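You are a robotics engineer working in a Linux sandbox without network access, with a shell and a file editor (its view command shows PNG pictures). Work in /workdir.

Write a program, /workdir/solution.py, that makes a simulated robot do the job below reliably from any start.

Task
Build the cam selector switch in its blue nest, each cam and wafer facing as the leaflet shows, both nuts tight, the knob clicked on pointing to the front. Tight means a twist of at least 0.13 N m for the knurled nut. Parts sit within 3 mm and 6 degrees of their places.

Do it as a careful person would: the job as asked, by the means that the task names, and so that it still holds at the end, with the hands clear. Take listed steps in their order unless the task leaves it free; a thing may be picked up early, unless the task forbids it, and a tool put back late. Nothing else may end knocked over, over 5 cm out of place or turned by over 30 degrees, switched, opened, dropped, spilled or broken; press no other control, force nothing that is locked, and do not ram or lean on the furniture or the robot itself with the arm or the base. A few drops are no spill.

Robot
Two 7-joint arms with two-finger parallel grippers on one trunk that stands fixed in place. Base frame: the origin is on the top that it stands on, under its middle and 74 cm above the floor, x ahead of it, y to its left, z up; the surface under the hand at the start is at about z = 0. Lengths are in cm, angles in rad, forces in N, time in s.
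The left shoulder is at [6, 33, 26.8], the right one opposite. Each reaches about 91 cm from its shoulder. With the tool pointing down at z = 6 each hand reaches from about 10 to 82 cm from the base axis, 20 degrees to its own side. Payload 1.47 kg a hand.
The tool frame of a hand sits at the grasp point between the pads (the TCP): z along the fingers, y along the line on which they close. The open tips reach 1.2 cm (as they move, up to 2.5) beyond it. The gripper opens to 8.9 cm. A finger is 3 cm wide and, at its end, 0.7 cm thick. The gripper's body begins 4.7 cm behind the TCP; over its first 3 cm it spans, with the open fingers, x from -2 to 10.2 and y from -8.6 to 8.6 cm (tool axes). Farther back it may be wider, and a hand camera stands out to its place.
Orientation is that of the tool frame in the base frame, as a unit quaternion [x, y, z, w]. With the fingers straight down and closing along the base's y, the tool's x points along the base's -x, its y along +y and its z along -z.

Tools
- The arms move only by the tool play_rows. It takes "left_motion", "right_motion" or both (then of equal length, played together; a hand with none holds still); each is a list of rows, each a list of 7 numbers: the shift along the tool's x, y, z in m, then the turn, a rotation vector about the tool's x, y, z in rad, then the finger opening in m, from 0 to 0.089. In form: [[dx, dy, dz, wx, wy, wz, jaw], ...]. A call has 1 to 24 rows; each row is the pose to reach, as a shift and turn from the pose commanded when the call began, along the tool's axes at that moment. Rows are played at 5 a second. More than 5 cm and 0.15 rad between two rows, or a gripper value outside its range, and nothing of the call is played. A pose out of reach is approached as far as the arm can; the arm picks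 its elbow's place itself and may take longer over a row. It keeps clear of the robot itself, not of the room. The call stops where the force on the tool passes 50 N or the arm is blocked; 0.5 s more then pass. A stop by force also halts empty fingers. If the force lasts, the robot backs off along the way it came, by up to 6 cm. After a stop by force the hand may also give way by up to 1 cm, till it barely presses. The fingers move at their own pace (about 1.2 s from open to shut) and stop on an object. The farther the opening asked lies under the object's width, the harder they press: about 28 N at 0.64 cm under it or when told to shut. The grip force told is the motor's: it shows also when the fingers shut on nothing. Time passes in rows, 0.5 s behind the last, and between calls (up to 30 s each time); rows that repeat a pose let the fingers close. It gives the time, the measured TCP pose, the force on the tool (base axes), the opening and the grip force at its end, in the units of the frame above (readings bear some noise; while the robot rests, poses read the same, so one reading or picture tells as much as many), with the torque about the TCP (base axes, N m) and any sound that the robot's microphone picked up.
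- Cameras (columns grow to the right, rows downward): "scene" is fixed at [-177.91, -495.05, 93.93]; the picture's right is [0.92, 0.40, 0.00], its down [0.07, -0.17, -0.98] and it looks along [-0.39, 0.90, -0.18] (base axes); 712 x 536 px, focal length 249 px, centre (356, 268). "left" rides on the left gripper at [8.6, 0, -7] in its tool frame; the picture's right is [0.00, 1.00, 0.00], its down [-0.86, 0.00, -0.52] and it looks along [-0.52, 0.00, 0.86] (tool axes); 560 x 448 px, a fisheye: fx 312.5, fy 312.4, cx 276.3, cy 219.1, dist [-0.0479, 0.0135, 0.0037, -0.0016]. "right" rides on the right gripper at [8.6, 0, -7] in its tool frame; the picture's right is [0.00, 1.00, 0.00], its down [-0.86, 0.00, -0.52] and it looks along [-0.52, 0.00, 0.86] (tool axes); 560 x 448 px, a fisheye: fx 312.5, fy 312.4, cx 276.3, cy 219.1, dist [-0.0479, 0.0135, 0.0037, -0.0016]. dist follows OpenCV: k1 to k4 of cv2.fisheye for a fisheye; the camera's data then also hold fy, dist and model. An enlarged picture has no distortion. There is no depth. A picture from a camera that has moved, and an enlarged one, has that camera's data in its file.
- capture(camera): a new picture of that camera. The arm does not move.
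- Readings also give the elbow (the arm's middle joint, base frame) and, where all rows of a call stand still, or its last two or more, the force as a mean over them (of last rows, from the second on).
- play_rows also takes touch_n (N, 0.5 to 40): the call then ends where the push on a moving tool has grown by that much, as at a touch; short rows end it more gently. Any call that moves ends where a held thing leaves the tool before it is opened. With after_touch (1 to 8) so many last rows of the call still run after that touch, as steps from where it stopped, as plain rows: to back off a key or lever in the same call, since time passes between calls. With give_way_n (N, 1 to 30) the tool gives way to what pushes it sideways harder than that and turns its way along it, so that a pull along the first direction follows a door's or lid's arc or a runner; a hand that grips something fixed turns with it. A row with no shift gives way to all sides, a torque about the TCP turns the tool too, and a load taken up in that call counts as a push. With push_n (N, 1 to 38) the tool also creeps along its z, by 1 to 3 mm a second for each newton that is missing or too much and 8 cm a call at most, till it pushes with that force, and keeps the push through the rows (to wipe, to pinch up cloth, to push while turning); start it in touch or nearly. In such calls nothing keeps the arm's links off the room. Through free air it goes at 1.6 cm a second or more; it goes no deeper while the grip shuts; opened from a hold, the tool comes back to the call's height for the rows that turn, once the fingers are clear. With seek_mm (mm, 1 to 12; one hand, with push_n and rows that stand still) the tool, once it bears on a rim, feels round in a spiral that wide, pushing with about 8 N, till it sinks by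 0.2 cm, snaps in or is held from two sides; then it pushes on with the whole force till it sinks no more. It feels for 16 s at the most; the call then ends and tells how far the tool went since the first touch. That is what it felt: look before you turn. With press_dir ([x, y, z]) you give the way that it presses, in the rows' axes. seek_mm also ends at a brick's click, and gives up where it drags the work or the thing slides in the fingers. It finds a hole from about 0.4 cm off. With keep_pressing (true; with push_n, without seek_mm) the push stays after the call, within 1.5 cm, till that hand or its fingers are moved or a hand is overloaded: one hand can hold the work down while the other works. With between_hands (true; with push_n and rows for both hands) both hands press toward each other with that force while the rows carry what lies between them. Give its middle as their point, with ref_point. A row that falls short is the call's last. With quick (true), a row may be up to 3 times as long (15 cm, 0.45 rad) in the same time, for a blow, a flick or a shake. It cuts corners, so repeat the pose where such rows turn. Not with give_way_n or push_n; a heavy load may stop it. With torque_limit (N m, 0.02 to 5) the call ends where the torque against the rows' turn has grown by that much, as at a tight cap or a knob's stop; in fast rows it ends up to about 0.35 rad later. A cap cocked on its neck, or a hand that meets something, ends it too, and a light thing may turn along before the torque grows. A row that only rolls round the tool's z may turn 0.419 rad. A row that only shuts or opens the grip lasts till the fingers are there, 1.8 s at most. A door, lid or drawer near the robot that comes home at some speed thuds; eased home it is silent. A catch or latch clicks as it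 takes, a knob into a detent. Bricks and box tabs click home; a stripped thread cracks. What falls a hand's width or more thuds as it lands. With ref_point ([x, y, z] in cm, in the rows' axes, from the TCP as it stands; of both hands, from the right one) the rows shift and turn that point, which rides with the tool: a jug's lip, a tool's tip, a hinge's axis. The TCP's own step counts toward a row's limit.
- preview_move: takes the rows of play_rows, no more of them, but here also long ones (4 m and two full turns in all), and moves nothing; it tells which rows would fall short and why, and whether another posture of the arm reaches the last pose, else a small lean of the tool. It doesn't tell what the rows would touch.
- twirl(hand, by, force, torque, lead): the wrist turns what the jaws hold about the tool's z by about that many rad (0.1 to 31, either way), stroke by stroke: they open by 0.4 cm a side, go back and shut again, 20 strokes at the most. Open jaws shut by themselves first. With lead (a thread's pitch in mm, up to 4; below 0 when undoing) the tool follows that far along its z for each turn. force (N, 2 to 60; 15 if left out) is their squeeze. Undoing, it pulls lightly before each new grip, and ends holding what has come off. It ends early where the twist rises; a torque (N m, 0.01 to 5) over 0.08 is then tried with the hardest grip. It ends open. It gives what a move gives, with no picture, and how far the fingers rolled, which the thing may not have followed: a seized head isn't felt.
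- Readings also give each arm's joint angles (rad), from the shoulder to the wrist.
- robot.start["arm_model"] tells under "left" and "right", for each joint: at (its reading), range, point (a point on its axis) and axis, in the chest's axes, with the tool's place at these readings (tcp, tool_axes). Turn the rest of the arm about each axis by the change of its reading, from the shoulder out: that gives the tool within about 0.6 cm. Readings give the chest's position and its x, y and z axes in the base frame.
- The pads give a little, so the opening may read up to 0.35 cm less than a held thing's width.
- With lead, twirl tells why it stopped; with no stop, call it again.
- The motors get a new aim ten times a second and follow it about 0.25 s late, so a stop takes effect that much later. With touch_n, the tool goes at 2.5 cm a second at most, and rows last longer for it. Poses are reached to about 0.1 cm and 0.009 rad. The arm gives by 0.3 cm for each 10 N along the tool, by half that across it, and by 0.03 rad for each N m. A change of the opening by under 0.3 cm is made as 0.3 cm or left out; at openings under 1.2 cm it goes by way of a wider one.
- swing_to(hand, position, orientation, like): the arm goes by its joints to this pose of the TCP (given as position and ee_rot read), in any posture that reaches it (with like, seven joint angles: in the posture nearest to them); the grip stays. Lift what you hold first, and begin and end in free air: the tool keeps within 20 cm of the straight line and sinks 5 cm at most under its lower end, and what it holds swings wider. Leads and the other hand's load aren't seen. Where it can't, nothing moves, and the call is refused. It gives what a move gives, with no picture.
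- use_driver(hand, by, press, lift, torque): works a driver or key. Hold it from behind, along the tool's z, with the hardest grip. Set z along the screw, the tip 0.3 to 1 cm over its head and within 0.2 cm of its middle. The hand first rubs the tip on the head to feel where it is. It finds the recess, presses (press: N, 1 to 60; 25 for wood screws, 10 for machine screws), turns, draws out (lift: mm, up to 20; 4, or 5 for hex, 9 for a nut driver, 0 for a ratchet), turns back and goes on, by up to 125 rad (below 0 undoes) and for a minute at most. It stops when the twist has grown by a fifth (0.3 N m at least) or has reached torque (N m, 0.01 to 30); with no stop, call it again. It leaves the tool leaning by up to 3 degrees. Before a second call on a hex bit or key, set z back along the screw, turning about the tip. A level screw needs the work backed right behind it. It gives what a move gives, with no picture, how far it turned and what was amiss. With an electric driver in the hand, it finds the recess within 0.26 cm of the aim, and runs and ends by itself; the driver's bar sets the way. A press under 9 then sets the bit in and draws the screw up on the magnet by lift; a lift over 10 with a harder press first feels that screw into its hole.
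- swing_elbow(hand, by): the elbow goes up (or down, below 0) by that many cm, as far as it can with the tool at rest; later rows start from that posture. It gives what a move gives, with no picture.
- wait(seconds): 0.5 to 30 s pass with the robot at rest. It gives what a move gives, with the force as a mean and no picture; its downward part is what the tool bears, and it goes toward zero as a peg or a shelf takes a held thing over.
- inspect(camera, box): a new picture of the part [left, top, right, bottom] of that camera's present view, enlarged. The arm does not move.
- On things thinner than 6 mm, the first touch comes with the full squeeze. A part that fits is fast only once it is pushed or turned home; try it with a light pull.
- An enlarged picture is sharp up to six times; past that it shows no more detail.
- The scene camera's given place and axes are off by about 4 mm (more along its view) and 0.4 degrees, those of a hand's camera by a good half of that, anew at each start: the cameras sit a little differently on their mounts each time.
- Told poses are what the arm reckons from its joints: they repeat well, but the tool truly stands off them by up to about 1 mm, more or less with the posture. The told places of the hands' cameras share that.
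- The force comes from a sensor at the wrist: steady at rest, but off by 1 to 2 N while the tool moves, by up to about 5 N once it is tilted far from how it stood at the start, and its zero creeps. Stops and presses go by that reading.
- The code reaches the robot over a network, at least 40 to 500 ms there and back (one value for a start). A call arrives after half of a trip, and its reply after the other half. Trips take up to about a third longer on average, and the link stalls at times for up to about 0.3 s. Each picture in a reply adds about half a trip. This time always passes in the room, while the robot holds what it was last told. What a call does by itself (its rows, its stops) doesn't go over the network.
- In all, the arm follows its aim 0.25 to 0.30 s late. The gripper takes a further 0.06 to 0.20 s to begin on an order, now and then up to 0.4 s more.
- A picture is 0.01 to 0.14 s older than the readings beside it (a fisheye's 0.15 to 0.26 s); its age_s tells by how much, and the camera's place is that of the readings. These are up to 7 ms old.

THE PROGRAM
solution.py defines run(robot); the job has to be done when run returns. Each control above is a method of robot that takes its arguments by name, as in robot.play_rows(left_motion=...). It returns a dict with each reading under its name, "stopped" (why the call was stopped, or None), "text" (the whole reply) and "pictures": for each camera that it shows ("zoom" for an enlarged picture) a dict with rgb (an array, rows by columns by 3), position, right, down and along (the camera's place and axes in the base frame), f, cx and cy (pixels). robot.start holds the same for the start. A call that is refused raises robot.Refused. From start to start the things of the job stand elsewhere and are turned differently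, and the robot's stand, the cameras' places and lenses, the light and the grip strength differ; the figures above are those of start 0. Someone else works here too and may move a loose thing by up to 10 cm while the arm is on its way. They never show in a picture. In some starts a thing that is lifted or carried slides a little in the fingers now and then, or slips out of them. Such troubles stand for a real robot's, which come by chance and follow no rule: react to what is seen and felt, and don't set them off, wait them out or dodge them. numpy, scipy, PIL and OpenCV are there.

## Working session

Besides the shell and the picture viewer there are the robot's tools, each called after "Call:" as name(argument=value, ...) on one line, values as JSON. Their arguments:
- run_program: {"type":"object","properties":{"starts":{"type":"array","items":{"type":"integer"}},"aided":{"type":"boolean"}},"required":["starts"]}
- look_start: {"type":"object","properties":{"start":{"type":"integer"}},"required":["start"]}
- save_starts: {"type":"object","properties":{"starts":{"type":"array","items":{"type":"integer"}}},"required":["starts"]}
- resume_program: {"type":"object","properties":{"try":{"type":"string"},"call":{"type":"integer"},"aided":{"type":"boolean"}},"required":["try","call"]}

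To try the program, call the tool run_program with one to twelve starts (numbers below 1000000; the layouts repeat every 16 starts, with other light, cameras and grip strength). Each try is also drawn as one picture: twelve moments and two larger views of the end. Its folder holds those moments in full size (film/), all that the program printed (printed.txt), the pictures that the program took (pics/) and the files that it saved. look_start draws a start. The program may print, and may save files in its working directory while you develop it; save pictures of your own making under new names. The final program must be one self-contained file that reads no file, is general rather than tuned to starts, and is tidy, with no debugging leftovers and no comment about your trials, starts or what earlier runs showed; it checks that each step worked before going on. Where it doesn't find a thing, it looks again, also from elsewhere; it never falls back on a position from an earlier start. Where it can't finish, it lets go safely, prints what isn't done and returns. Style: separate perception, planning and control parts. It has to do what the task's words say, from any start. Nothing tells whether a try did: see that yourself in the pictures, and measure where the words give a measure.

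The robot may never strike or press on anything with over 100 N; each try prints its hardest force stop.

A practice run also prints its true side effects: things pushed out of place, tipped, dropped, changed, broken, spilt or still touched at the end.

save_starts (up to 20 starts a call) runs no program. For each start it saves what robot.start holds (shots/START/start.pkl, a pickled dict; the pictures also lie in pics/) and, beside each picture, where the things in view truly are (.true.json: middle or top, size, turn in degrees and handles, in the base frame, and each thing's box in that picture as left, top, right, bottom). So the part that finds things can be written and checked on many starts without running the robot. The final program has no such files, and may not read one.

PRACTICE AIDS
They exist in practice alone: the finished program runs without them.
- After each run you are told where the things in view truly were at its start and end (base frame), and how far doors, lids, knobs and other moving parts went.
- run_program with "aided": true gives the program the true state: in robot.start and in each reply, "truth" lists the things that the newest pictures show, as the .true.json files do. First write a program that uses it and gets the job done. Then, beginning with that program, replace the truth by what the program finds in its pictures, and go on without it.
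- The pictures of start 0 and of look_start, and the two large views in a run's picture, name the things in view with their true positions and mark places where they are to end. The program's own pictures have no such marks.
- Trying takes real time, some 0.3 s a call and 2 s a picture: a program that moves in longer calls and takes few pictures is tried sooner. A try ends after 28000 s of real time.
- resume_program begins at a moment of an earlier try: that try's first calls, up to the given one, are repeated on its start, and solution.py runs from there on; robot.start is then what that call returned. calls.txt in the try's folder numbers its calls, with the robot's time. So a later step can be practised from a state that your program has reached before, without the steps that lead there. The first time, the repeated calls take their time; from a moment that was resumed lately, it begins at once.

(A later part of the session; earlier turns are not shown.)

```bash
cd /workdir; cat dev/src/20_fit.py dev/src/22_detect.py
```

```text
# ======================================================================================
# Perception
# ======================================================================================


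class Picture:
    """A hand camera's picture with its lens, its pose and the tool that carried it."""

    def __init__(self, data, tool, opening, correction):
        self.data, self.opening = data, opening
        self.rgb = data["rgb"].astype(np.float32)
        axes = Rotation.from_matrix(np.c_[data["right"], data["down"], data["along"]]).as_matrix()
        self.tool = frame(tool[:3, 3], axes @ CAMERA_MOUNT[:3, :3].T)
        self.told = self.tool @ CAMERA_MOUNT
        self.pose = self.told @ correction
        self.gripper = (gripper_shape(opening), self.tool)

    def pixels(self, local):
        """Where points given in the camera's frame show."""
        return lens_pixels(self.data, local)

    def project(self, points):
        return self.pixels(apply(inverse(self.pose), points))

    def holds(self, pixels, border=2):
        rows, columns = self.rgb.shape[:2]
        return ((pixels >= border) & (pixels <= np.array([columns, rows]) - 1 - border)).all(-1)

    def sample(self, pixels):
        pixels = np.asarray(pixels, np.float32)
        grid = pixels.reshape(-1, pixels.shape[-2], 2)
        colours = cv2.remap(self.rgb, grid, None, cv2.INTER_LINEAR, borderMode=cv2.BORDER_REPLICATE)
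        return colours.reshape(pixels.shape[:-1] + (3,))

    def shows(self, points, others=()):
        """Which points lie in the picture, hidden neither by the gripper nor by the other things."""
        local = apply(inverse(self.pose), points)
        shown = self.holds(self.pixels(local)) & (local[:, 2] > 1)
        for (shape, pose), margin in [(self.gripper, 0.08)] + [(other, 0.03) for other in others]:
            back = inverse(pose)
            shown[shown] = ~shape.hides(apply(back, points[shown]), apply(back, self.pose[:3, 3]), margin)
        return shown


def lens_pixels(lens, local):
    across, depth = local[..., :2], local[..., 2:]
    if lens.get("model") == "fisheye":
        radius = np.maximum(np.linalg.norm(across, axis=-1, keepdims=True), 1e-9)
        angle = np.arctan2(radius, depth)
        flat = across / radius * angle * np.polyval([*lens["dist"][::-1], 1.0], angle ** 2)
    else:
        flat = across / np.maximum(depth, 1e-3)
    return flat * (lens["f"], lens.get("fy", lens["f"])) + (lens["cx"], lens["cy"]) - PIXEL_CENTRE


PIXEL_CENTRE = 0.5


def edge_samples(picture, shape, pose, others):
    """The shape's edge samples that show in the picture, with their pixels and unit normals there."""
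    shown = shape.seen_from(apply(inverse(pose), picture.pose[:3, 3]))
    shown = shown[picture.shows(apply(pose, shape.points[shown]), others)]
    points = shape.points[shown]
    pixels = picture.project(apply(pose, points))
    along = unit(picture.project(apply(pose, points + 0.02 * shape.tangents[shown])) - pixels)
    return points, pixels, along @ np.array([[0.0, 1.0], [-1.0, 0.0]])


def find_edges(picture, pixels, normals, reach):
    """For each sample, the offsets along its normal to the four clearest edges, and their weights."""
    steps = np.arange(-int(reach) - 6, int(reach) + 7)
    line = pixels[:, None] + steps[:, None] * normals[:, None]
    along = normals[:, None, ::-1] * (1, -1)
    profile = np.mean([picture.sample(line + k * along) for k in (-2, -1, 0, 1, 2)], axis=0)
    slope = np.linalg.norm(ndimage.gaussian_filter1d(profile, 1.2, axis=1, order=1), axis=2)
    slope /= (ndimage.uniform_filter1d(profile.mean(2), 9, axis=1) + 40) / 140
    peaks = slope * ((slope == ndimage.maximum_filter1d(slope, 3, axis=1)) & (np.abs(steps) <= reach))
    best = np.clip(np.argsort(-peaks, axis=1)[:, :4], 1, len(steps) - 2)
    before, peak, after = (np.take_along_axis(slope, best + k, 1) for k in (-1, 0, 1))
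    fraction = 0.5 * (after - before) / np.maximum(2 * peak - before - after, 1e-6)
    weights = np.clip((np.take_along_axis(peaks, best, 1) - 1.8) / 10, 0, 1) ** 0.7
    return steps[best] + np.clip(fraction, -0.5, 0.5), weights


class EdgeProblem:
    """How the shapes' edges move in the pictures with the parameters, and the edges that lie near them."""

    def __init__(self, views, place, values, spread, reach):
        self.free = np.flatnonzero(spread > 0)
        self.values, self.prior = values[self.free], np.diag(spread[self.free] ** -2.0)
        parts = [(np.zeros((0, len(self.free))), np.zeros((0, 4)), np.zeros((0, 4)), np.zeros(0))]
        for i, (picture, shape, others) in enumerate(views):
            picture.pose, pose = place(values, i)
            points, pixels, normals = edge_samples(picture, shape, pose, others)
            if len(points) < 8:
                continue
            nudged = [place(values + 1e-4 * np.eye(len(values))[k], i) for k in self.free]
            moved = np.array([picture.pixels(apply(inverse(camera) @ thing, points)) for camera, thing in nudged])
            scale = picture.data["f"] / np.linalg.norm(apply(pose, points.mean(0)) - picture.pose[:3, 3])
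            parts.append((((moved - pixels) * normals).sum(2).T / 1e-4,
                          *find_edges(picture, pixels, normals, max(5.0, reach * scale)), np.full(len(points), scale)))
        self.slopes, self.offsets, self.weights, self.scales = map(np.concatenate, zip(*parts))

    def pulls(self, steps, blur):
        """How strongly each edge draws its sample, after each of these steps of the parameters."""
        width = np.maximum(1.2, blur * self.scales)
        misfit = (self.offsets - (steps @ self.slopes.T)[..., None]) / width[:, None]
        return self.weights / (1 + misfit ** 2 / 4) ** 3, width

    def descend(self, steps, blurs):
        """Improves each step while the edges' pull narrows; returns the best one and its information."""
        for blur in blurs:
            pulls, width = self.pulls(steps, blur)
            pulls /= (pulls.sum(2, keepdims=True) + 0.15) * (2 * width[:, None]) ** 2
            information = (pulls.sum(2)[:, None] * self.slopes.T) @ self.slopes + self.prior
            drive = (pulls * self.offsets).sum(2) @ self.slopes - self.prior @ self.values
            steps = np.linalg.solve(information, drive[..., None])[..., 0]
        ends = self.values + steps
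        merit = np.log(self.pulls(steps, blurs[-1])[0].max(2) + 0.15).sum(1) / 2 - ((ends @ self.prior) * ends).sum(1)
        return steps[merit.argmax()], information[merit.argmax()]

    def scatter(self, distance, count):
        """No step, and random ones that move the edges by about that many cm."""
        moves = self.slopes / self.scales[:, None]
        covariance = np.linalg.inv(moves.T @ moves * len(self.free) / len(moves) / distance ** 2 + self.prior)
        steps = np.random.default_rng(0).normal(size=(count, len(self.free))) @ np.linalg.cholesky(covariance).T
        return np.vstack([np.zeros(len(self.free)), steps, -steps])

    def share(self, step):
        near = np.abs(self.offsets - (self.slopes @ step)[:, None]) < np.maximum(2.0, 0.04 * self.scales)[:, None]
        return np.mean((near & (self.weights > 0)).any(1))


def fit_edges(views, place, spread, reach):
    """Fits parameters so that shapes lie on the edges in pictures.

    views lists (picture, shape, other things); place(parameters, i) gives the poses of view i's
    camera and shape; spread says how far each parameter is expected from 0, and reach how far (cm)
    edges may lie from the first guess. Returns the parameters, their deviations and the share of
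    the edges that was found.
    """
    spread = np.asarray(spread, float)
    values, deviations = np.zeros(len(spread)), np.zeros(len(spread))
    near = min(reach, 0.4)
    for span, blur, starts in ((reach, reach / 4, 12), (near, 0.05, 20), (near, 0.035, 20), (0.08, 0.025, 0)):
        problem = EdgeProblem(views, place, values, spread, span)
        if len(problem.slopes) < 20:
            return values, spread, 0.0
        blurs = np.geomspace(blur, max(0.015, blur / 5), 10)
        step, information = problem.descend(problem.scatter(span / 2.5, starts), blurs)
        values[problem.free] += step
    for i, view in enumerate(views):
        view[0].pose = place(values, i)[0]
    deviations[problem.free] = np.sqrt(np.diag(np.linalg.inv(information)))
    return values, deviations, problem.share(step)


@dataclass
class Fit:
    pose: np.ndarray
    share: float
    deviations: np.ndarray


def fit_pose(pictures, shape, guess, spread, reach, others=(), pivot=(0, 0, 0)):
    """The pose near the guess at which the shape matches the pictures.

    spread holds three shifts along the base's axes and three turns about the shape's pivot.
    """
    centre = frame(apply(guess, pivot))

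    def pose_of(six):
        return centre @ twist(six) @ inverse(centre) @ guess

    values, deviations, share = fit_edges([(picture, shape, others) for picture in pictures],
                                          lambda six, i: (pictures[i].pose, pose_of(six)), spread, reach)
    return Fit(pose_of(values), share, deviations)


def fit_group(picture, group, others, spread, reach, pivot):
    """Like fit_pose, for shapes and poses that move as one; the pose is that of the first."""
    def change(six):
        return frame(pivot) @ twist(six) @ frame(-pivot)

    views = [(picture, shape, others + group[:i] + group[i + 1:]) for i, (shape, _) in enumerate(group)]
    values, deviations, share = fit_edges(views, lambda six, i: (picture.pose, change(six) @ group[i][1]), spread, reach)
    return Fit(change(values) @ group[0][1], share, deviations)


def fit_camera(high, low, nest, others=()):
    """From views of the nest with the tool rolled, at two heights: the camera's correction, and the nest."""
    pictures = high + low

    def place(values, i):
        drift = level(*values[12:]) if i < len(high) else level()
        return pictures[i].told @ twist(values[:6]), drift @ nest @ twist(values[6:12])

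    spread = [0.35] * 3 + [0.008] * 3 + [1.0, 1.0, 0, 0.008, 0.008, 0.1] + [0.1] * 3
    values, deviations, share = fit_edges([(p, SHAPES["nest"], others) for p in pictures], place, spread, 0.8)
    return twist(values[:6]), Fit(flattened(place(values, len(high))[1]), share, deviations)


def edge_directions(rgb):
    """Edge normals, with rows as the first axis, as complex numbers of twice their angle; of length 1 at clear edges."""
    smooth = cv2.GaussianBlur(np.log(rgb + 25), (0, 0), 1.0)
    dx, dy = (cv2.Sobel(smooth, cv2.CV_32F, *order, scale=1 / 8) for order in ((0, 1), (1, 0)))
    xx, yy, xy = (dx * dx).sum(2), (dy * dy).sum(2), (dx * dy).sum(2)
    return (xx - yy + 2j * xy) / (xx + yy + 0.045 ** 2)


def outline_scores(spectrum, cells, tangents, weights):
    """How well an outline lies on the edges with that spectrum, for each cell as its origin."""
    kernel = np.zeros(spectrum.shape, np.complex64)
    np.add.at(kernel, tuple(np.rint(cells).astype(int).T), -weights * tangents ** 2)
    return fft.ifft2(spectrum * fft.fft2(kernel).conj()).real


def tints(colours):
    """Redness, blueness and brightness."""
    return np.log(colours + 12) @ np.array([[1, -1, 0], [0, -1, 1], [1 / 3] * 3]).T


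class Map:
    """Pictures laid over one another on a level plane; edges at that height reinforce each other."""

    def __init__(self, pictures, height, area, others=(), scale=8.0):
        self.origin, self.scale = np.array([area[0], area[2]], float), scale
        rows, columns = (int(np.ceil((area[k + 1] - area[k]) * scale / 4)) for k in (0, 2))
        coarse = (np.moveaxis(np.mgrid[:rows, :columns], 0, -1) * 4 + 1.5) / scale + self.origin
        points = at_height(coarse.reshape(-1, 2), height)
        size = (columns * 4, rows * 4)
        edges, colours = np.zeros(size[::-1], np.complex64), np.zeros(size[::-1] + (3,), np.float32)
        total = np.full(size[::-1], 1e-6, np.float32)
        for picture in pictures:
            rays = picture.pose[:3, 3] - points
            detail = picture.data["f"] * rays[:, 2] / (rays ** 2).sum(1)
            weight = (np.minimum(detail / 10, 1) ** 3 * picture.shows(points, others)).reshape(rows, columns)
            weight = cv2.resize(cv2.erode(weight.astype(np.float32), np.ones((3, 3))), size)
            if weight.max() < 0.02:
                continue
            flat = picture.sample(cv2.resize(picture.project(points).reshape(rows, columns, 2), size))
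            edges += weight * edge_directions(flat)
            colours += weight[..., None] * flat
            total += weight
        self.edges, self.colours, self.seen = edges / (total + 0.02), colours / total[..., None], total > 0.02

    def tint(self, pose, spots):
        """The tint at spots on a thing, less that of the bench round it."""
        def median(outline):
            cells = np.rint((apply(pose, at_height(outline, 0))[:, :2] - self.origin) * self.scale).astype(int)
            cells = tuple(np.clip(cells, 0, np.array(self.seen.shape) - 1).T)
            colours = self.colours[cells][self.seen[cells]] if self.seen[cells].any() else np.zeros((1, 3))
            return np.median(tints(colours), axis=0)

        reach = np.linalg.norm(spots, axis=1).max()
        return median(spots) - median(np.r_[circle(reach + 1.5), circle(reach + 2.5), circle(reach + 3.5)])

    def match(self, points, tangents, weights, yaws, spacing):
        """Where an outline shows: its score and level pose at each peak; the best come first."""
        pad = int(np.linalg.norm(points, axis=1).max() * self.scale) + 2
        rows, columns = self.edges.shape
        size = [cv2.getOptimalDFTSize(n + pad) for n in (rows, columns)]
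        spectrum = fft.fft2(self.edges, size)
        best, best_yaw = np.full((rows, columns), -np.inf, np.float32), np.zeros((rows, columns), np.float32)
        for yaw in yaws:
            cells = points @ rot_z(yaw)[:2, :2].T * self.scale
            score = outline_scores(spectrum, cells, tangents * np.exp(1j * yaw), weights)[:rows, :columns]
            best_yaw[score > best] = yaw
            best = np.maximum(best, score)
        tops = np.argwhere((best == ndimage.maximum_filter(best, int(2 * spacing * self.scale) + 1)) & (best > 0.1))
        peaks = [(best[tuple(c)], level(*(self.origin + c / self.scale), 0, best_yaw[tuple(c)])) for c in tops]
        return sorted(peaks, key=lambda peak: -peak[0])


@dataclass
class Look:
    """How a kind of thing is told from above."""
    top: float                 # the height of its upper outline
    period: float              # the turn after which that outline repeats; 0 if it is round
    spots: np.ndarray          # places on it that have its colour
    turns: int = 1             # how many yaws the outline leaves open


ENDS = np.array([(i * x, y) for i in SIDES for x in (2.75, 3.75) for y in (-1.6, -0.8, 0.8, 1.6)])
LOOKS = {"nest": Look(NEST_TOP, np.pi, circle(3.8)), "stand": Look(0.97, np.pi, ENDS[[1, 2, 9, 10]] * (0.87, 1)),
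         "base": Look(DECK_TOP, np.pi, ENDS, 2), "wafer": Look(LAYER, np.pi, ENDS, 2),
         "plate": Look(PLATE_THICKNESS, np.pi, ENDS), "cam": Look(CAM_HEIGHT, 2 * np.pi, circle(0.8)),
         "knob": Look(KNOB_HEIGHT, 0, circle(1.2), 40), "nut": Look(NUT_HEIGHT, 0, circle(0.65))}

# By name: the kind, how many there are, and the tint against the bench with its usual scatter.
METAL = ((0.11, 0.2, 0.55), (0.15, 0.2, 0.35))
CATALOGUE = {"nest": ("nest", 1, ((-0.3, 0.6, 0.4), (0.25, 0.3, 0.4))),
             "wafer": ("wafer", 4, ((0.34, 0.07, -0.1), (0.15, 0.2, 0.3))),
             "base": ("base", 1, METAL), "plate": ("plate", 1, METAL), "stand": ("stand", 1, METAL),
             "red cam": ("cam", 1, ((1.15, 0.08, 0.1), (0.4, 0.3, 0.4))),
             "yellow cam": ("cam", 1, ((0.18, -0.7, 0.45), (0.18, 0.4, 0.35))),
             "blue cam": ("cam", 1, ((-0.32, 0.8, 0.25), (0.25, 0.35, 0.4))),
             "green cam": ("cam", 1, ((-0.62, -0.34, 0.16), (0.25, 0.25, 0.4))),
             "knob": ("knob", 1, ((0.15, 0.19, -0.29), (0.18, 0.2, 0.35))),
             "nut": ("nut", 2, ((0.18, -0.25, 0.45), (0.18, 0.3, 0.3)))}
TALL = ("leaflet", "pillar", "pole")
BENCH = (0, 62, -76, 76)


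@dataclass(eq=False)
class Thing:
    name: str
    kind: str
    pose: np.ndarray

    @property
    def shape(self):
        return SHAPES[self.kind]


def name_by_tint(kind, tint):
    """The name of that kind which suits the tint best, and its squared misfit."""
    misfits = {name: (((tint - usual) / scatter) ** 2).sum()
               for name, (own_kind, _, (usual, scatter)) in CATALOGUE.items() if own_kind == kind}
    return min(misfits.items(), key=lambda item: item[1])


def bodies(things, near=None, reach=np.inf):
    """Shapes and poses of the things, or of those within reach of a pose."""
    return [(thing.shape, thing.pose) for thing in things
            if near is None or apart(thing.pose, near) < reach + thing.shape.radius]


def clearest(pictures, shape, pose, others, count=3):
    """The pictures that show the shape best."""
    points = apply(pose, shape.points[::max(1, len(shape.points) // 30)])
    worth = [p.shows(points, others).mean() ** 2 * p.data["f"] / np.linalg.norm(p.pose[:3, 3] - pose[:3, 3])
             for p in pictures]
    return [pictures[i] for i in np.argsort(worth)[::-1][:count] if worth[i] > 0.4 * max(worth)]


def edge_support(pictures, shape, pose, others):
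    """How many of the shape's edge samples lie on edges in the pictures, less a third of them all."""
    support = 0.0
    for picture in pictures:
        _, pixels, normals = edge_samples(picture, shape, pose, others)
        if len(pixels):
            width = max(1.5, 0.08 * picture.data["f"] / np.linalg.norm(picture.pose[:3, 3] - pose[:3, 3]))
            offsets, weights = find_edges(picture, pixels, normals, 2 * width)
            support += ((weights * np.exp(-(offsets / width) ** 2)).max(1) - 1 / 3).sum()
    return support


def best_turn(pictures, shape, pose, count, others=()):
    """Of so many yaws round the circle, the pose with the one that the pictures bear out best."""
    poses = [pose @ level(yaw=2 * np.pi * k / count) for k in range(count)]
    return max(poses, key=lambda turned: edge_support(pictures, shape, turned, others)) if count > 1 else pose


def overlap(thing, other):
    """Whether one of the things reaches over the middle of the other."""
    def covers(a, b):
        middle = apply(inverse(a.pose), b.pose[:3, 3])[:2]
        return (middle > a.shape.low[:2] - 0.3).all() and (middle < a.shape.high[:2] + 0.3).all()

    return covers(thing, other) or covers(other, thing)


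def find_leaflet(pictures):
    """The leaflet's easel, by its straight front edge and the ends of that."""
    along = np.arange(-26, 26.01, 0.125)
    weights = np.where(np.abs(along) <= 21, 1.0, -1.0) / (42 * 8)
    chart = Map(pictures, 0.1, (30, 66, -60, 60))
    peaks = chart.match(np.c_[along, 0 * along], np.ones(len(along)), weights, np.arange(-2.1, -1.04, 0.008), 3)
    spots = np.array([(x, y) for x in np.linspace(-19, 19, 20) for y in (0.5, 1.0)])
    for score, pose in peaks:
        if score > 0.3 and (chart.tint(pose, spots) - chart.tint(pose, -spots))[2] > 0.25:
            return Thing("leaflet", "leaflet", pose)
    return None


class Finder:
    """Finds things on the bench by their outlines and colours, and confirms them by their edges."""

    def __init__(self, pictures, area, known):
        self.pictures, self.area, self.known = pictures, area, list(known)
        self.screens = bodies(thing for thing in known if thing.kind in TALL)
        self.maps, self.peaks = {}, {}

    def _map(self, height):
        key = round(height * 2)
        if key not in self.maps:
            self.maps[key] = Map(self.pictures, height, self.area, self.screens)
        return self.maps[key]

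    def _candidates(self, name):
        """Places with the outline and the colour of that thing, with their scores; the best come first."""
        kind = CATALOGUE[name][0]
        shape, look = SHAPES[kind], LOOKS[kind]
        chart = self._map(look.top)
        if kind not in self.peaks:
            top = shape.drawn & (np.abs(shape.points[:, 2] - look.top) < 0.03) & (np.abs(shape.tangents[:, 2]) < 0.01)
            yaws = np.arange(0, look.period, min(0.3 / shape.radius, 0.17)) if look.period else [0.0]
            peaks = chart.match(shape.points[top, :2], shape.tangents[top, :2] @ (1, 1j), 1 / top.sum(),
                                yaws, 0.5 * shape.radius)[:40]
            self.peaks[kind] = [(score, pose, *name_by_tint(kind, chart.tint(pose, look.spots))) for score, pose in peaks]
        rated = [(score - 0.04 * misfit, pose) for score, pose, named, misfit in self.peaks[kind] if named == name]
        return sorted(rated, key=lambda candidate: -candidate[0])

    def _confirm(self, thing):
        others = bodies(self.known, thing.pose, 25)
        pictures = clearest(self.pictures, thing.shape, thing.pose, others)
        if not pictures:
            return 0.0
        fit = fit_lying(pictures, thing, others)
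        thing.pose = fit.pose
        return fit.share

    def find(self, name, count):
        """Up to so many things of that name which are none of the known ones."""
        found = []
        for score, pose in self._candidates(name):
            if len(found) >= count or score < 0.15:
                break
            thing = Thing(name, CATALOGUE[name][0], pose)
            if not any(overlap(thing, other) for other in self.known):
                share = self._confirm(thing)
                log('   candidate', name, '%.2f %.2f' % (score, share), show(thing.pose))  # DBG
                if share > 0.6:
                    found.append(thing)
                    self.known.append(thing)
        return found
```

```bash
cd /workdir; cat dev/src/23_search.py dev/src/24_scene.py dev/src/30_kin.py
```

```text
def odd_spots(pictures, area, things, name):
    """Patches of the named part's colour on the bench, besides the known things, as pairs of a score and a pose."""
    chart = Map(pictures, 0, area, bodies(things), scale=4.0)
    tint, seen = tints(chart.colours), chart.seen[..., None].astype(float)

    def blurred(values, width):
        return ndimage.gaussian_filter(values * seen, (width * chart.scale, width * chart.scale, 0))

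    kind, _, (usual, scatter) = CATALOGUE[name]
    contrast, radius = tint - blurred(tint, 4) / (blurred(1, 4) + 1e-9), SHAPES[kind].radius
    unusual = np.clip(((contrast / (0.04, 0.05, 0.15)) ** 2).sum(2, keepdims=True) / 12 - 0.4, 0, 1)
    alike = np.exp(-(((contrast - usual) / scatter) ** 2).sum(2, keepdims=True) / 12)
    score = blurred(unusual * alike, 0.35 * radius)[..., 0]
    spots = []
    for cell in np.argwhere((score == ndimage.maximum_filter(score, int(4 * radius * chart.scale))) & (score > 0.05)):
        ring = circle((radius + 3) * chart.scale, *cell, sides=60)
        patch = score[tuple(cell)] - ndimage.map_coordinates(score, ring.T, order=1, mode="nearest").max()
        if patch > 0.4 * score[tuple(cell)]:
            spots.append((patch, level(*(chart.origin + cell / chart.scale), 1.5)))
    return spots


class Silhouette:
    """The edges of a picture round a point, without those of the known things, blurred for a coarse match."""

    def __init__(self, picture, centre, reach, cell, others):
        self.picture, self.centre = picture, centre
        self.scale = np.linalg.norm(centre - picture.pose[:3, 3]) / picture.data["f"] / cell
        self.size = cv2.getOptimalDFTSize(int(2.2 * reach / cell))
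        self.corner = picture.project(centre) - self.size / 2 / self.scale
        fine = 3 * self.scale
        smooth = cv2.GaussianBlur(picture.rgb, (0, 0), max(0.1, 0.4 / fine))
        edges = edge_directions(cv2.warpAffine(smooth, np.c_[fine * np.eye(2), 1 - fine * self.corner], (3 * self.size,) * 2,
                                               borderMode=cv2.BORDER_REPLICATE))
        known = np.zeros(edges.shape, np.uint8)
        for i, (shape, pose) in enumerate(others):
            for pixel in edge_samples(picture, shape, pose, others[:i] + others[i + 1:])[1]:
                cv2.circle(known, tuple(np.rint((pixel - self.corner) * fine + 1).astype(int)), int(0.45 / cell), 1, -1)
        edges = ndimage.gaussian_filter(edges * (1 - known), 3.0)[1::3, 1::3]
        self.spectrum = fft.fft2(edges.astype(np.complex64))

    def cells(self, points):
        return ((self.picture.project(points) - self.corner) * self.scale)[..., ::-1]

    def scores(self, points, tangents):
        """For an outline given round the centre: its score at each cell to which the centre may be shifted."""
        cells = self.cells(self.centre + points)
        along = unit(self.cells(self.centre + points + 0.02 * tangents) - cells)
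        return outline_scores(self.spectrum, cells - self.cells(self.centre), along @ (1, 1j), 1 / len(points))


def rough_poses(pictures, shape, centre, reach, others):
    """For turns of the shape all round, the place within reach of a point where it matches best; the best come first."""
    cell = 0.06 + 0.05 * shape.extent
    views = [Silhouette(picture, centre, np.linalg.norm(reach) + shape.extent, cell, others) for picture in pictures]
    places = centre + np.mgrid[tuple(slice(-one, one + 0.01, cell) for one in reach)].reshape(3, -1).T
    places = places[places[:, 2] > 0]
    lookups = [tuple(np.clip(np.rint(view.cells(places)).astype(int), 0, view.size - 1).T) for view in views]
    directions = scattered_directions(170)
    outlines = [shape.seen_from(shape.middle + 25 * direction) for direction in directions]
    rated = []
    for up in directions:
        tipped = Rotation.align_vectors([UP], [up])[0].as_matrix()
        clear = places[:, 2] > -((shape.corners - shape.middle) @ up).min() - 1.5 * cell
        for turn in rot_z(np.arange(24) * np.pi / 12) @ tipped if clear.any() else ():
            total = 0.0
            for view, lookup in zip(views, lookups):
                shown = outlines[(directions @ ((view.picture.pose[:3, 3] - centre) @ turn)).argmax()]
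                total += view.scores((shape.points[shown] - shape.middle) @ turn.T, shape.tangents[shown] @ turn.T)[lookup]
            best = (total * clear).argmax()
            rated.append((total[best], frame(places[best], turn) @ frame(-shape.middle)))
    return [pose for _, pose in sorted(rated, key=lambda pair: -pair[0])]


def sunk(shape, pose, others):
    """How deep the shape would stand in the bench or in other things."""
    points = apply(pose, shape.cloud)
    return -min([points[:, 2].min()] + [other.distance(apply(inverse(place), points)).min() for other, place in others])


def turned_over(shape, pose, axis):
    """The pose after half a turn about that axis of the shape, at half its height."""
    middle = frame(shape.middle * UP)
    return pose @ middle @ twist(np.pi * np.eye(6)[3 + axis]) @ inverse(middle)


def search_pose(pictures, kind, centre, reach, others):
    """The pose of a part that may lie any way up within reach of a point, or None."""
    shape = SHAPES[kind]

    def fitted(guess, shift, turn):
        return fit_pose(pictures, shape, guess, [shift] * 3 + [turn] * 3, 2 * shift, others, shape.middle)

    def support(pose):
        return edge_support(pictures, shape, pose, others) if sunk(shape, pose, others) < 0.25 else -np.inf

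    rough, guesses = 0.12 + 0.07 * shape.extent, []
    for pose in rough_poses(pictures, shape, centre, reach, others)[:300]:
        outline = apply(pose, shape.cloud[::10])
        known = any(shape.distance(apply(inverse(guess), outline)).max() < rough for guess in guesses)
        if len(guesses) < 10 and not known and sunk(shape, pose, others) < 1.5 * rough:
            guesses.append(pose)
    if not guesses:
        return None
    best = max((fitted(guess, rough, 0.15) for guess in guesses), key=lambda fit: support(fit.pose))
    twins = [fitted(turned_over(shape, best.pose, axis), 0.2, 0.05) for axis in range(3)]
    log('  twins', [(float(round(fit.share, 2)), float(round(support(fit.pose), 0))) for fit in [best, *twins]])  # DBG
    best = max([best, *twins], key=lambda fit: support(fit.pose))
    for p in pictures: snap('examine', p, [(shape, best.pose)], others)  # DBG
    if best.share < 0.72 or support(best.pose) < 40:
        return None
    if kind == "cam":          # only its dot tells its faces apart
        log('  dot', support(best.pose) - support(turned_over(shape, best.pose, 0)))  # DBG
        return max(best.pose, turned_over(shape, best.pose, 0), key=support)
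    if kind == "wafer":        # its faces are alike
        return min(best.pose, turned_over(shape, best.pose, 1), key=tilt_of)
    return best_turn(pictures, shape, best.pose, LOOKS[kind].turns, others)


def tint_of(pictures, thing, others):
    """The tint of a thing, from points a little inside its outline."""
    points = apply(thing.pose, thing.shape.middle + 0.7 * (thing.shape.cloud - thing.shape.middle))
    colours = [picture.sample(picture.project(points))[picture.shows(points, others)] for picture in pictures]
    return np.median(tints(np.vstack(colours)), axis=0)


def fit_lying(pictures, thing, others):
    """A close fit of a loose thing: flat on the bench or, if that matches less well, resting on something."""
    if tilt_of(thing.pose) > 0.3 or thing.pose[2, 3] > 2:
        spread = (0.3, 0.3, 0.1, 0.04, 0.04, 0.08)
        return fit_pose(pictures, thing.shape, thing.pose, spread, 0.5, others, thing.shape.middle)
    look = LOOKS[thing.kind]
    turn = 0.15 * bool(look.period or look.turns > 1)
    flat = level(*thing.pose[:2, 3], 0, yaw_of(thing.pose))
    fit = fit_pose(pictures, thing.shape, flat, (0.5, 0.5, 0.03, 0, 0, turn), 0.7, others)
    if fit.share < 0.9:
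        propped = max((fit_pose(pictures, thing.shape, guess, (0.5, 0.5, 0.4, 0.1, 0.1, turn), 0.7, others)
                       for guess in (thing.pose, raised(flat, NEST_TOP))), key=lambda fit: fit.share)
        if propped.share > fit.share + 0.08:
            fit = propped
    turned = best_turn(pictures, thing.shape, fit.pose, look.turns, others)
    if abs(wrap(yaw_of(turned) - yaw_of(fit.pose))) > 0.1:
        fit = fit_pose(pictures, thing.shape, turned, (0.1, 0.1, 0.06, 0, 0, turn), 0.3, others)
    return fit


def fit_held(picture, thing, hold, others):
    """A fit of the thing in the fingers; hold is the tool's pose in its frame as last known."""
    pivot = apply(hold, (0, 0, tip_reach(picture.opening) - 0.4))
    turn = 0.08 * (thing.kind != "nut")
    guess = picture.tool @ inverse(hold)
    fit = fit_pose([picture], thing.shape, guess, (0.15, 0.15, 0.1, 0.02, 0.02, turn), 0.4, others, pivot)
    if fit.share < 0.85:
        slid = fit_pose([picture], thing.shape, guess, (0.5, 0.5, 0.4, 0.15, 0.15, 2 * turn), 1.0, others, pivot)
        if slid.share > fit.share + 0.08:
            return slid
    return fit


class Scene:
    """What stands where: the fixed things, the loose parts, and the parts that are built in."""

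    def __init__(self, shoulders):
        self.fixed = [Thing("pillar", "pillar", level(*place[:2])) for place in shoulders]
        self.fixed.append(Thing("pole", "pole", level()))
        self.loose, self.built = [], []

    @property
    def things(self):
        return self.fixed + self.loose + self.built

    def named(self, name):
        return [thing for thing in self.things if thing.name == name]

    def besides(self, *things):
        return [thing for thing in self.things if thing not in things]

    def find_furniture(self, pictures):
        """Adds the leaflet and the nest, whose front is the long side that faces the robot."""
        if not self.named("leaflet"):
            self.fixed += filter(None, [find_leaflet(pictures)])
        if not self.named("nest"):
            for nest in Finder(pictures, BENCH, self.things).find("nest", 1):
                facing = np.cos(yaw_of(nest.pose) + np.pi / 2) > 0
                nest.pose = level(*nest.pose[:2, 3], 0, yaw_of(nest.pose) + np.pi * (not facing))
                self.fixed.append(nest)
        return bool(self.named("leaflet") and self.named("nest"))

    def _is_gone(self, thing, pictures):
        """Whether the pictures show the thing's place without it."""
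        others = bodies(self.besides(thing), thing.pose, 25)
        corners = apply(thing.pose, thing.shape.corners)
        clear = [picture for picture in pictures if picture.shows(corners, others).mean() > 0.7
                 and apart(picture.pose, thing.pose) < 30]
        if not clear:
            return False
        fit = fit_lying(clearest(clear, thing.shape, thing.pose, others), thing, others)
        log('   still there', thing.name, show(thing.pose), '%.2f' % fit.share)  # DBG
        if fit.share > 0.65 and apart(fit.pose, thing.pose) > 0.25:
            thing.pose = fit.pose
        return fit.share <= 0.65

    def find_parts(self, pictures, area=BENCH):
        """Drops the parts that have left their places, and finds missing ones that stand upright in the area."""
        self.loose = [thing for thing in self.loose if not self._is_gone(thing, pictures)]
        finder, found = Finder(pictures, area, self.things), []
        for name, (_, count, _) in CATALOGUE.items():
            if len(self.named(name)) < count:
                found += finder.find(name, count - len(self.named(name)))
        for thing in found:
            (self.fixed if thing.name == "stand" else self.loose).append(thing)
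        return found

    def move_anchor(self, anchor, pose):
        """Takes a new measurement of the empty nest, or of the base for all that is built on it."""
        change = pose @ inverse(anchor.pose)
        for thing in self.built or [anchor]:
            thing.pose = change @ thing.pose


# ======================================================================================
# Planning
# ======================================================================================


class Kinematics:
    """One arm with its elbow up and its wrist unflipped: a ball shoulder, an offset elbow and an offset wrist."""

    UPPER, FORE, HAND = np.array([5.25, 0, 29.3]), np.array([-7.75, 0, 34.25]), np.array([-7.6, 0, 24.68])
    FLANGE = np.diag([-1.0, -1.0, 1.0])
    # Balls that cover the hand, as x, y, z in the tool frame and a radius.
    BALLS = np.array([(0, 0, 0, 1.0), (0, 4, -7, 4.8), (0, -4, -7, 4.8), (8.6, 0, -7, 2.8), (0, 0, -16, 5.0),
                      (0, 0, -24.7, 5.5)])

    def __init__(self, start, hand):
        model = start["arm_model"][hand]
        self.shoulder = np.add(start["chest position"], model["point"][0])
        self.limits = np.array(model["range"])
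        sense = np.sign(model["axis"][0][2])
        self.senses = np.array([sense, 1, sense, 1, sense, 1, sense])
        x, y, z = self.shoulder
        # The robot itself, with the other arm parked, as upright capsules: x, y, bottom, top and radius.
        self.body = np.array([(x, y, 0, z, 6), (x, y, z, z, 10), (0, 0, 0, 6, 5.5), (-3, 0, 0, 70, 3.5),
                              (x, -y, 0, z, 6), (x, -y, z, z, 14.5), (x, -y, z, z + 15, 10)])

    def forward(self, joints):
        """Elbows, wrists and tool poses for rows of joint angles."""
        angles = np.atleast_2d(joints) * self.senses
        turns = [rot_z(angles[:, 0])]
        for i in range(1, 7):
            turns.append(turns[-1] @ (rot_y if i % 2 else rot_z)(angles[:, i]))
        elbows = self.shoulder + turns[2] @ self.UPPER
        wrists = elbows + turns[3] @ self.FORE
        tools = np.tile(np.eye(4), (len(angles), 1, 1))
        tools[:, :3, :3], tools[:, :3, 3] = turns[6] @ self.FLANGE, wrists + turns[5] @ self.HAND
        return elbows, wrists, tools

    def tool_at(self, joints):
        return self.forward(joints)[2][0]

    def clearance(self, joints):
        """How far the hand and the forearm stay from the rest of the robot, for rows of joint angles."""
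        elbows, wrists, tools = self.forward(joints)
        hand = np.einsum("nij,kj->nki", tools[:, :3, :3], self.BALLS[:, :3]) + tools[:, None, :3, 3]
        balls = np.concatenate([hand, np.stack([wrists, (2 * wrists + elbows) / 3], 1)], 1)[:, :, None]
        across = np.linalg.norm(balls[..., :2] - self.body[:, :2], axis=-1)
        beyond = balls[..., 2] - np.clip(balls[..., 2], self.body[:, 2], self.body[:, 3])
        return (np.hypot(across, beyond) - self.body[:, 4] - np.r_[self.BALLS[:, 3], 5.5, 5.5][:, None]).min((1, 2))

    def foot_room(self, tool, opening):
        """How far the hand, coming in along its axis, stays out of the zones that the robot keeps round its pillars."""
        x, y, _ = self.shoulder
        feet = np.array([(x + 1.6 * i, y * j, 6.9) for i in SIDES for j in SIDES])
        tips = [(0.53 * i, (opening / 2 + 0.1) * j, tip_reach(opening) - 1.54 - back)
                for i in SIDES for j in SIDES for back in range(7)]
        return min(np.linalg.norm(apply(tool, tips)[:, None] - feet, axis=2).min() - 8.46,
                   np.linalg.norm((apply(tool, (0, 0, -12)) - feet)[:, :2], axis=1).min() - 12.1)

    def postures(self, tool):
        """The postures that reach the tool pose, for a grid of angles of the last joint."""
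        roll = np.linspace(-3.0, 3.0, 121)
        hand = tool[:3, :3] @ self.FLANGE @ rot_z(-roll)
        span = tool[:3, 3] - hand @ self.HAND - self.shoulder
        upper, fore = np.linalg.norm(self.UPPER), np.linalg.norm(self.FORE)
        cosine = ((span ** 2).sum(1) - upper ** 2 - fore ** 2) / (2 * upper * fore)
        elbow = (np.arccos(np.clip(cosine, -1, 1)) + np.arctan2(self.UPPER[0], self.UPPER[2])
                 - np.arctan2(self.FORE[0], self.FORE[2]))
        in_fore, in_hand = rot_y(-elbow) @ self.UPPER + self.FORE, np.einsum("nji,nj->ni", hand, span)
        sine = -in_hand[:, 1] / in_fore[:, 0]
        turn = np.arcsin(np.clip(sine, -1, 1))
        bend = wrap(np.arctan2(in_fore[:, 0] * np.cos(turn), in_fore[:, 2]) - np.arctan2(in_hand[:, 0], in_hand[:, 2]))
        ball = hand @ rot_y(-bend) @ rot_z(-turn) @ rot_y(-elbow)
        solved = (np.abs(cosine) < 1) & (np.abs(sine) < 0.97) & (bend > -0.2)
        found = np.vstack([np.c_[np.arctan2(s * ball[:, 1, 2], s * ball[:, 0, 2]),
                                 s * np.arccos(np.clip(ball[:, 2, 2], -1, 1)),
                                 np.arctan2(s * ball[:, 2, 1], -s * ball[:, 2, 0]),
                                 elbow, turn, bend, roll][solved] for s in SIDES]) * self.senses
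        return found[(self.margins(found).min(1) > 0.04) & (np.abs(found[:, [0, 2]]).max(1) < 2.6)]

    def margins(self, joints):
        return np.minimum(joints - self.limits[:, 0], self.limits[:, 1] - joints)

    def strain(self, joints):
        """How awkward postures are: joints near their ends, a stretched or swung elbow, little room to the body."""
        wanted = np.array([0.5, 0.3, 0.5, 0.25, 0.3, 0.3, 0.4])
        cramped = (np.maximum(1 - self.margins(joints) / wanted, 0) ** 2).sum(1)
        elbows, wrists, _ = self.forward(joints)
        sideways = unit(np.cross(wrists - self.shoulder, (0, 0, 1)))
        swung = ((elbows - self.shoulder) * sideways).sum(1) / 10
        low = np.maximum(38 - elbows[:, 2], 0) / 5
        stretched = np.maximum(0.8 - joints[:, 3], 0) / 0.15
        wound = (joints[:, 0] ** 2 + joints[:, 2] ** 2) / 8
        room = self.clearance(joints)
        close = np.maximum(2 - room, 0) ** 2 + 100 * (room < -0.2)
        return 8 * cramped + swung ** 2 + low ** 2 + stretched ** 2 + wound + 1.5 * close

    def site_postures(self, tools, near):
        """Postures for the first tool pose from which the others follow smoothly, with costs; the best come first."""
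        first = last = self.postures(tools[0])
        if not len(first):
            return []
        cost = self.strain(first)
        for tool in tools[1:]:
            following = self.postures(tool)
            if not len(following):
                return []
            last = following[np.linalg.norm(last[:, None] - following, axis=2).argmin(1)]
            cost = np.maximum(cost, self.strain(last)) + 100 * (np.abs(last - first).max(1) > 1.1)
        cost = cost + 0.1 * np.abs(first - near).sum(1)
        chosen = []
        for i in np.argsort(cost):
            if cost[i] < 16 and all(np.abs(first[i] - other).max() > 0.6 for _, other in chosen):
                chosen.append((cost[i], first[i]))
        return chosen[:3]

    def raised_posture(self, azimuth, roll=0.0, reach=0.0):
        """The hand upright and high over the bench, at that bearing from the shoulder."""
        return np.array([azimuth * self.senses[0], reach - 0.45, 0, 2.3 - reach, 0, np.pi - 1.85, roll])

    def azimuth(self, joints):
        x, y, _ = self.forward(joints)[1][0] - self.shoulder
        return np.arctan2(y, x)


class Router:
    """Finds ways to a posture on which the hand and its load, given by their outline, stay clear."""

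    FLOOR = 3.2                # the least height at which anything passes over the bench

    def __init__(self, kinematics, outline, things):
        self.kinematics, self.outline = kinematics, outline
        self.leaflets = [thing for thing in things if thing.kind == "leaflet"]
        # What can be passed over, as upright cylinders: x, y, radius and top.
        self.humps = np.reshape([(*thing.pose[:2, 3], thing.shape.radius + 2,
                                  apply(thing.pose, thing.shape.corners)[:, 2].max() + 1.4)
                                 for thing in things if thing.kind not in TALL], (-1, 4))
        self.refused = []      # swings, as start and end, that the robot would not make

    def _headroom(self, tool):
        """How far the outline is above the least height at which it may pass that place."""
        points = apply(tool, self.outline)
        over = np.linalg.norm(points[:, None, :2] - self.humps[:, :2], axis=2) < self.humps[:, 2]
        return (points[:, 2] - (over * self.humps[:, 3]).max(1, initial=self.FLOOR)).min()

    def _meets_leaflet(self, points, margin):
        return any(thing.shape.distance(apply(inverse(thing.pose), points)).min() < margin for thing in self.leaflets)

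    def low_ways(self, start, end, first, last):
        """Ways from the first tool pose to the last, as low as may be; the shortest and lowest come first.

        The load stays level on them, and turns the way round that it would in a swing between the two postures.
        """
        swing = [first, *self.kinematics.forward(np.linspace(start, end, 24))[2], last]
        yaws = np.unwrap([yaw_of(tool @ DOWN) for tool in swing])
        turn, chord = yaws[-1] - yaws[0], last[:3, 3] - first[:3, 3]
        tilt = untwist(inverse(first) @ level(yaw=-turn) @ last) * (0, 0, 0, 1, 1, 1)
        aside = unit(np.cross(chord, (0, 0, 1)))
        rated = []
        for bulge, pace in itertools.product((0, 4, -4, 8, -8, 13, -13), (1, 0.5, 2)):
            way = [frame(first[:3, 3] + share * chord + bulge * np.sin(np.pi * share) * aside,
                         rot_z(turn * share ** pace) @ (first @ twist(share * tilt))[:3, :3])
                   for share in np.linspace(0, 1, 20)]
            heights = ndimage.maximum_filter1d([tool[2, 3] - self._headroom(tool) for tool in way], 3)
            way = [raised(tool, height - tool[2, 3]) for tool, height in zip(way, heights)] + [last]
            legs = np.linalg.norm(np.diff([tool[:3, 3] for tool in way], axis=0), axis=1)
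            rated.append((legs @ (1 + heights / 10) + (pace != 1), way))
        for _, way in sorted(rated, key=lambda pair: pair[0]):
            if (not self._meets_leaflet(np.vstack([apply(tool, self.outline) for tool in way]), 0.9)
                    and all(len(self.kinematics.postures(tool)) for tool in way[::2])):
                yield way

    def _is_clear(self, start, end):
        if any(np.abs(start - a).max() < 0.25 and np.abs(end - b).max() < 0.05 for a, b in self.refused):
            return False
        joints = np.linspace(start, end, 24)
        _, wrists, tools = self.kinematics.forward(joints)
        path, room = tools[:, :3, 3], self.kinematics.clearance(joints)
        chord = path[-1] - path[0]
        nearest = path[0] + np.clip((path - path[0]) @ chord / (chord @ chord + 1e-9), 0, 1)[:, None] * chord
        return (np.linalg.norm(path - nearest, axis=1).max() < 17 and path[:, 2].min() > path[[0, -1], 2].min() - 3
                and room.min() > min(2.0, room[0], room[-1]) - 0.3 and not self._meets_leaflet(wrists, 8)
                and not self._meets_leaflet(np.vstack([apply(tool, self.outline) for tool in tools]), 1)
                and min(map(self._headroom, tools)) > 1)

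    def route(self, start, end):
        """The postures to swing to, one after another, or None."""
        if self._is_clear(start, end):
            return [end]
        first, last = self.kinematics.azimuth(start), self.kinematics.azimuth(end)
        stops = [start, end] + [self.kinematics.raised_posture(azimuth, roll)
                                for azimuth in (first, last, (first + last) / 2, 0.0)
                                for roll in (start[6], end[6], 0.0)]
        lengths = np.array([[1.5 + np.abs(a - b).max() + 0.2 * np.abs(a - b).sum() for b in stops] for a in stops])
        while True:
            distances, before = csgraph.dijkstra(lengths, indices=0, return_predecessors=True)
            if distances[1] > 999:
                return None
            chain = [1]
            while chain[0]:
                chain.insert(0, before[chain[0]])
            blocked = [(a, b) for a, b in zip(chain, chain[1:]) if not self._is_clear(stops[a], stops[b])]
            if not blocked:
                return [stops[i] for i in chain[1:]]
            lengths[tuple(np.transpose(blocked))] = 1000
```

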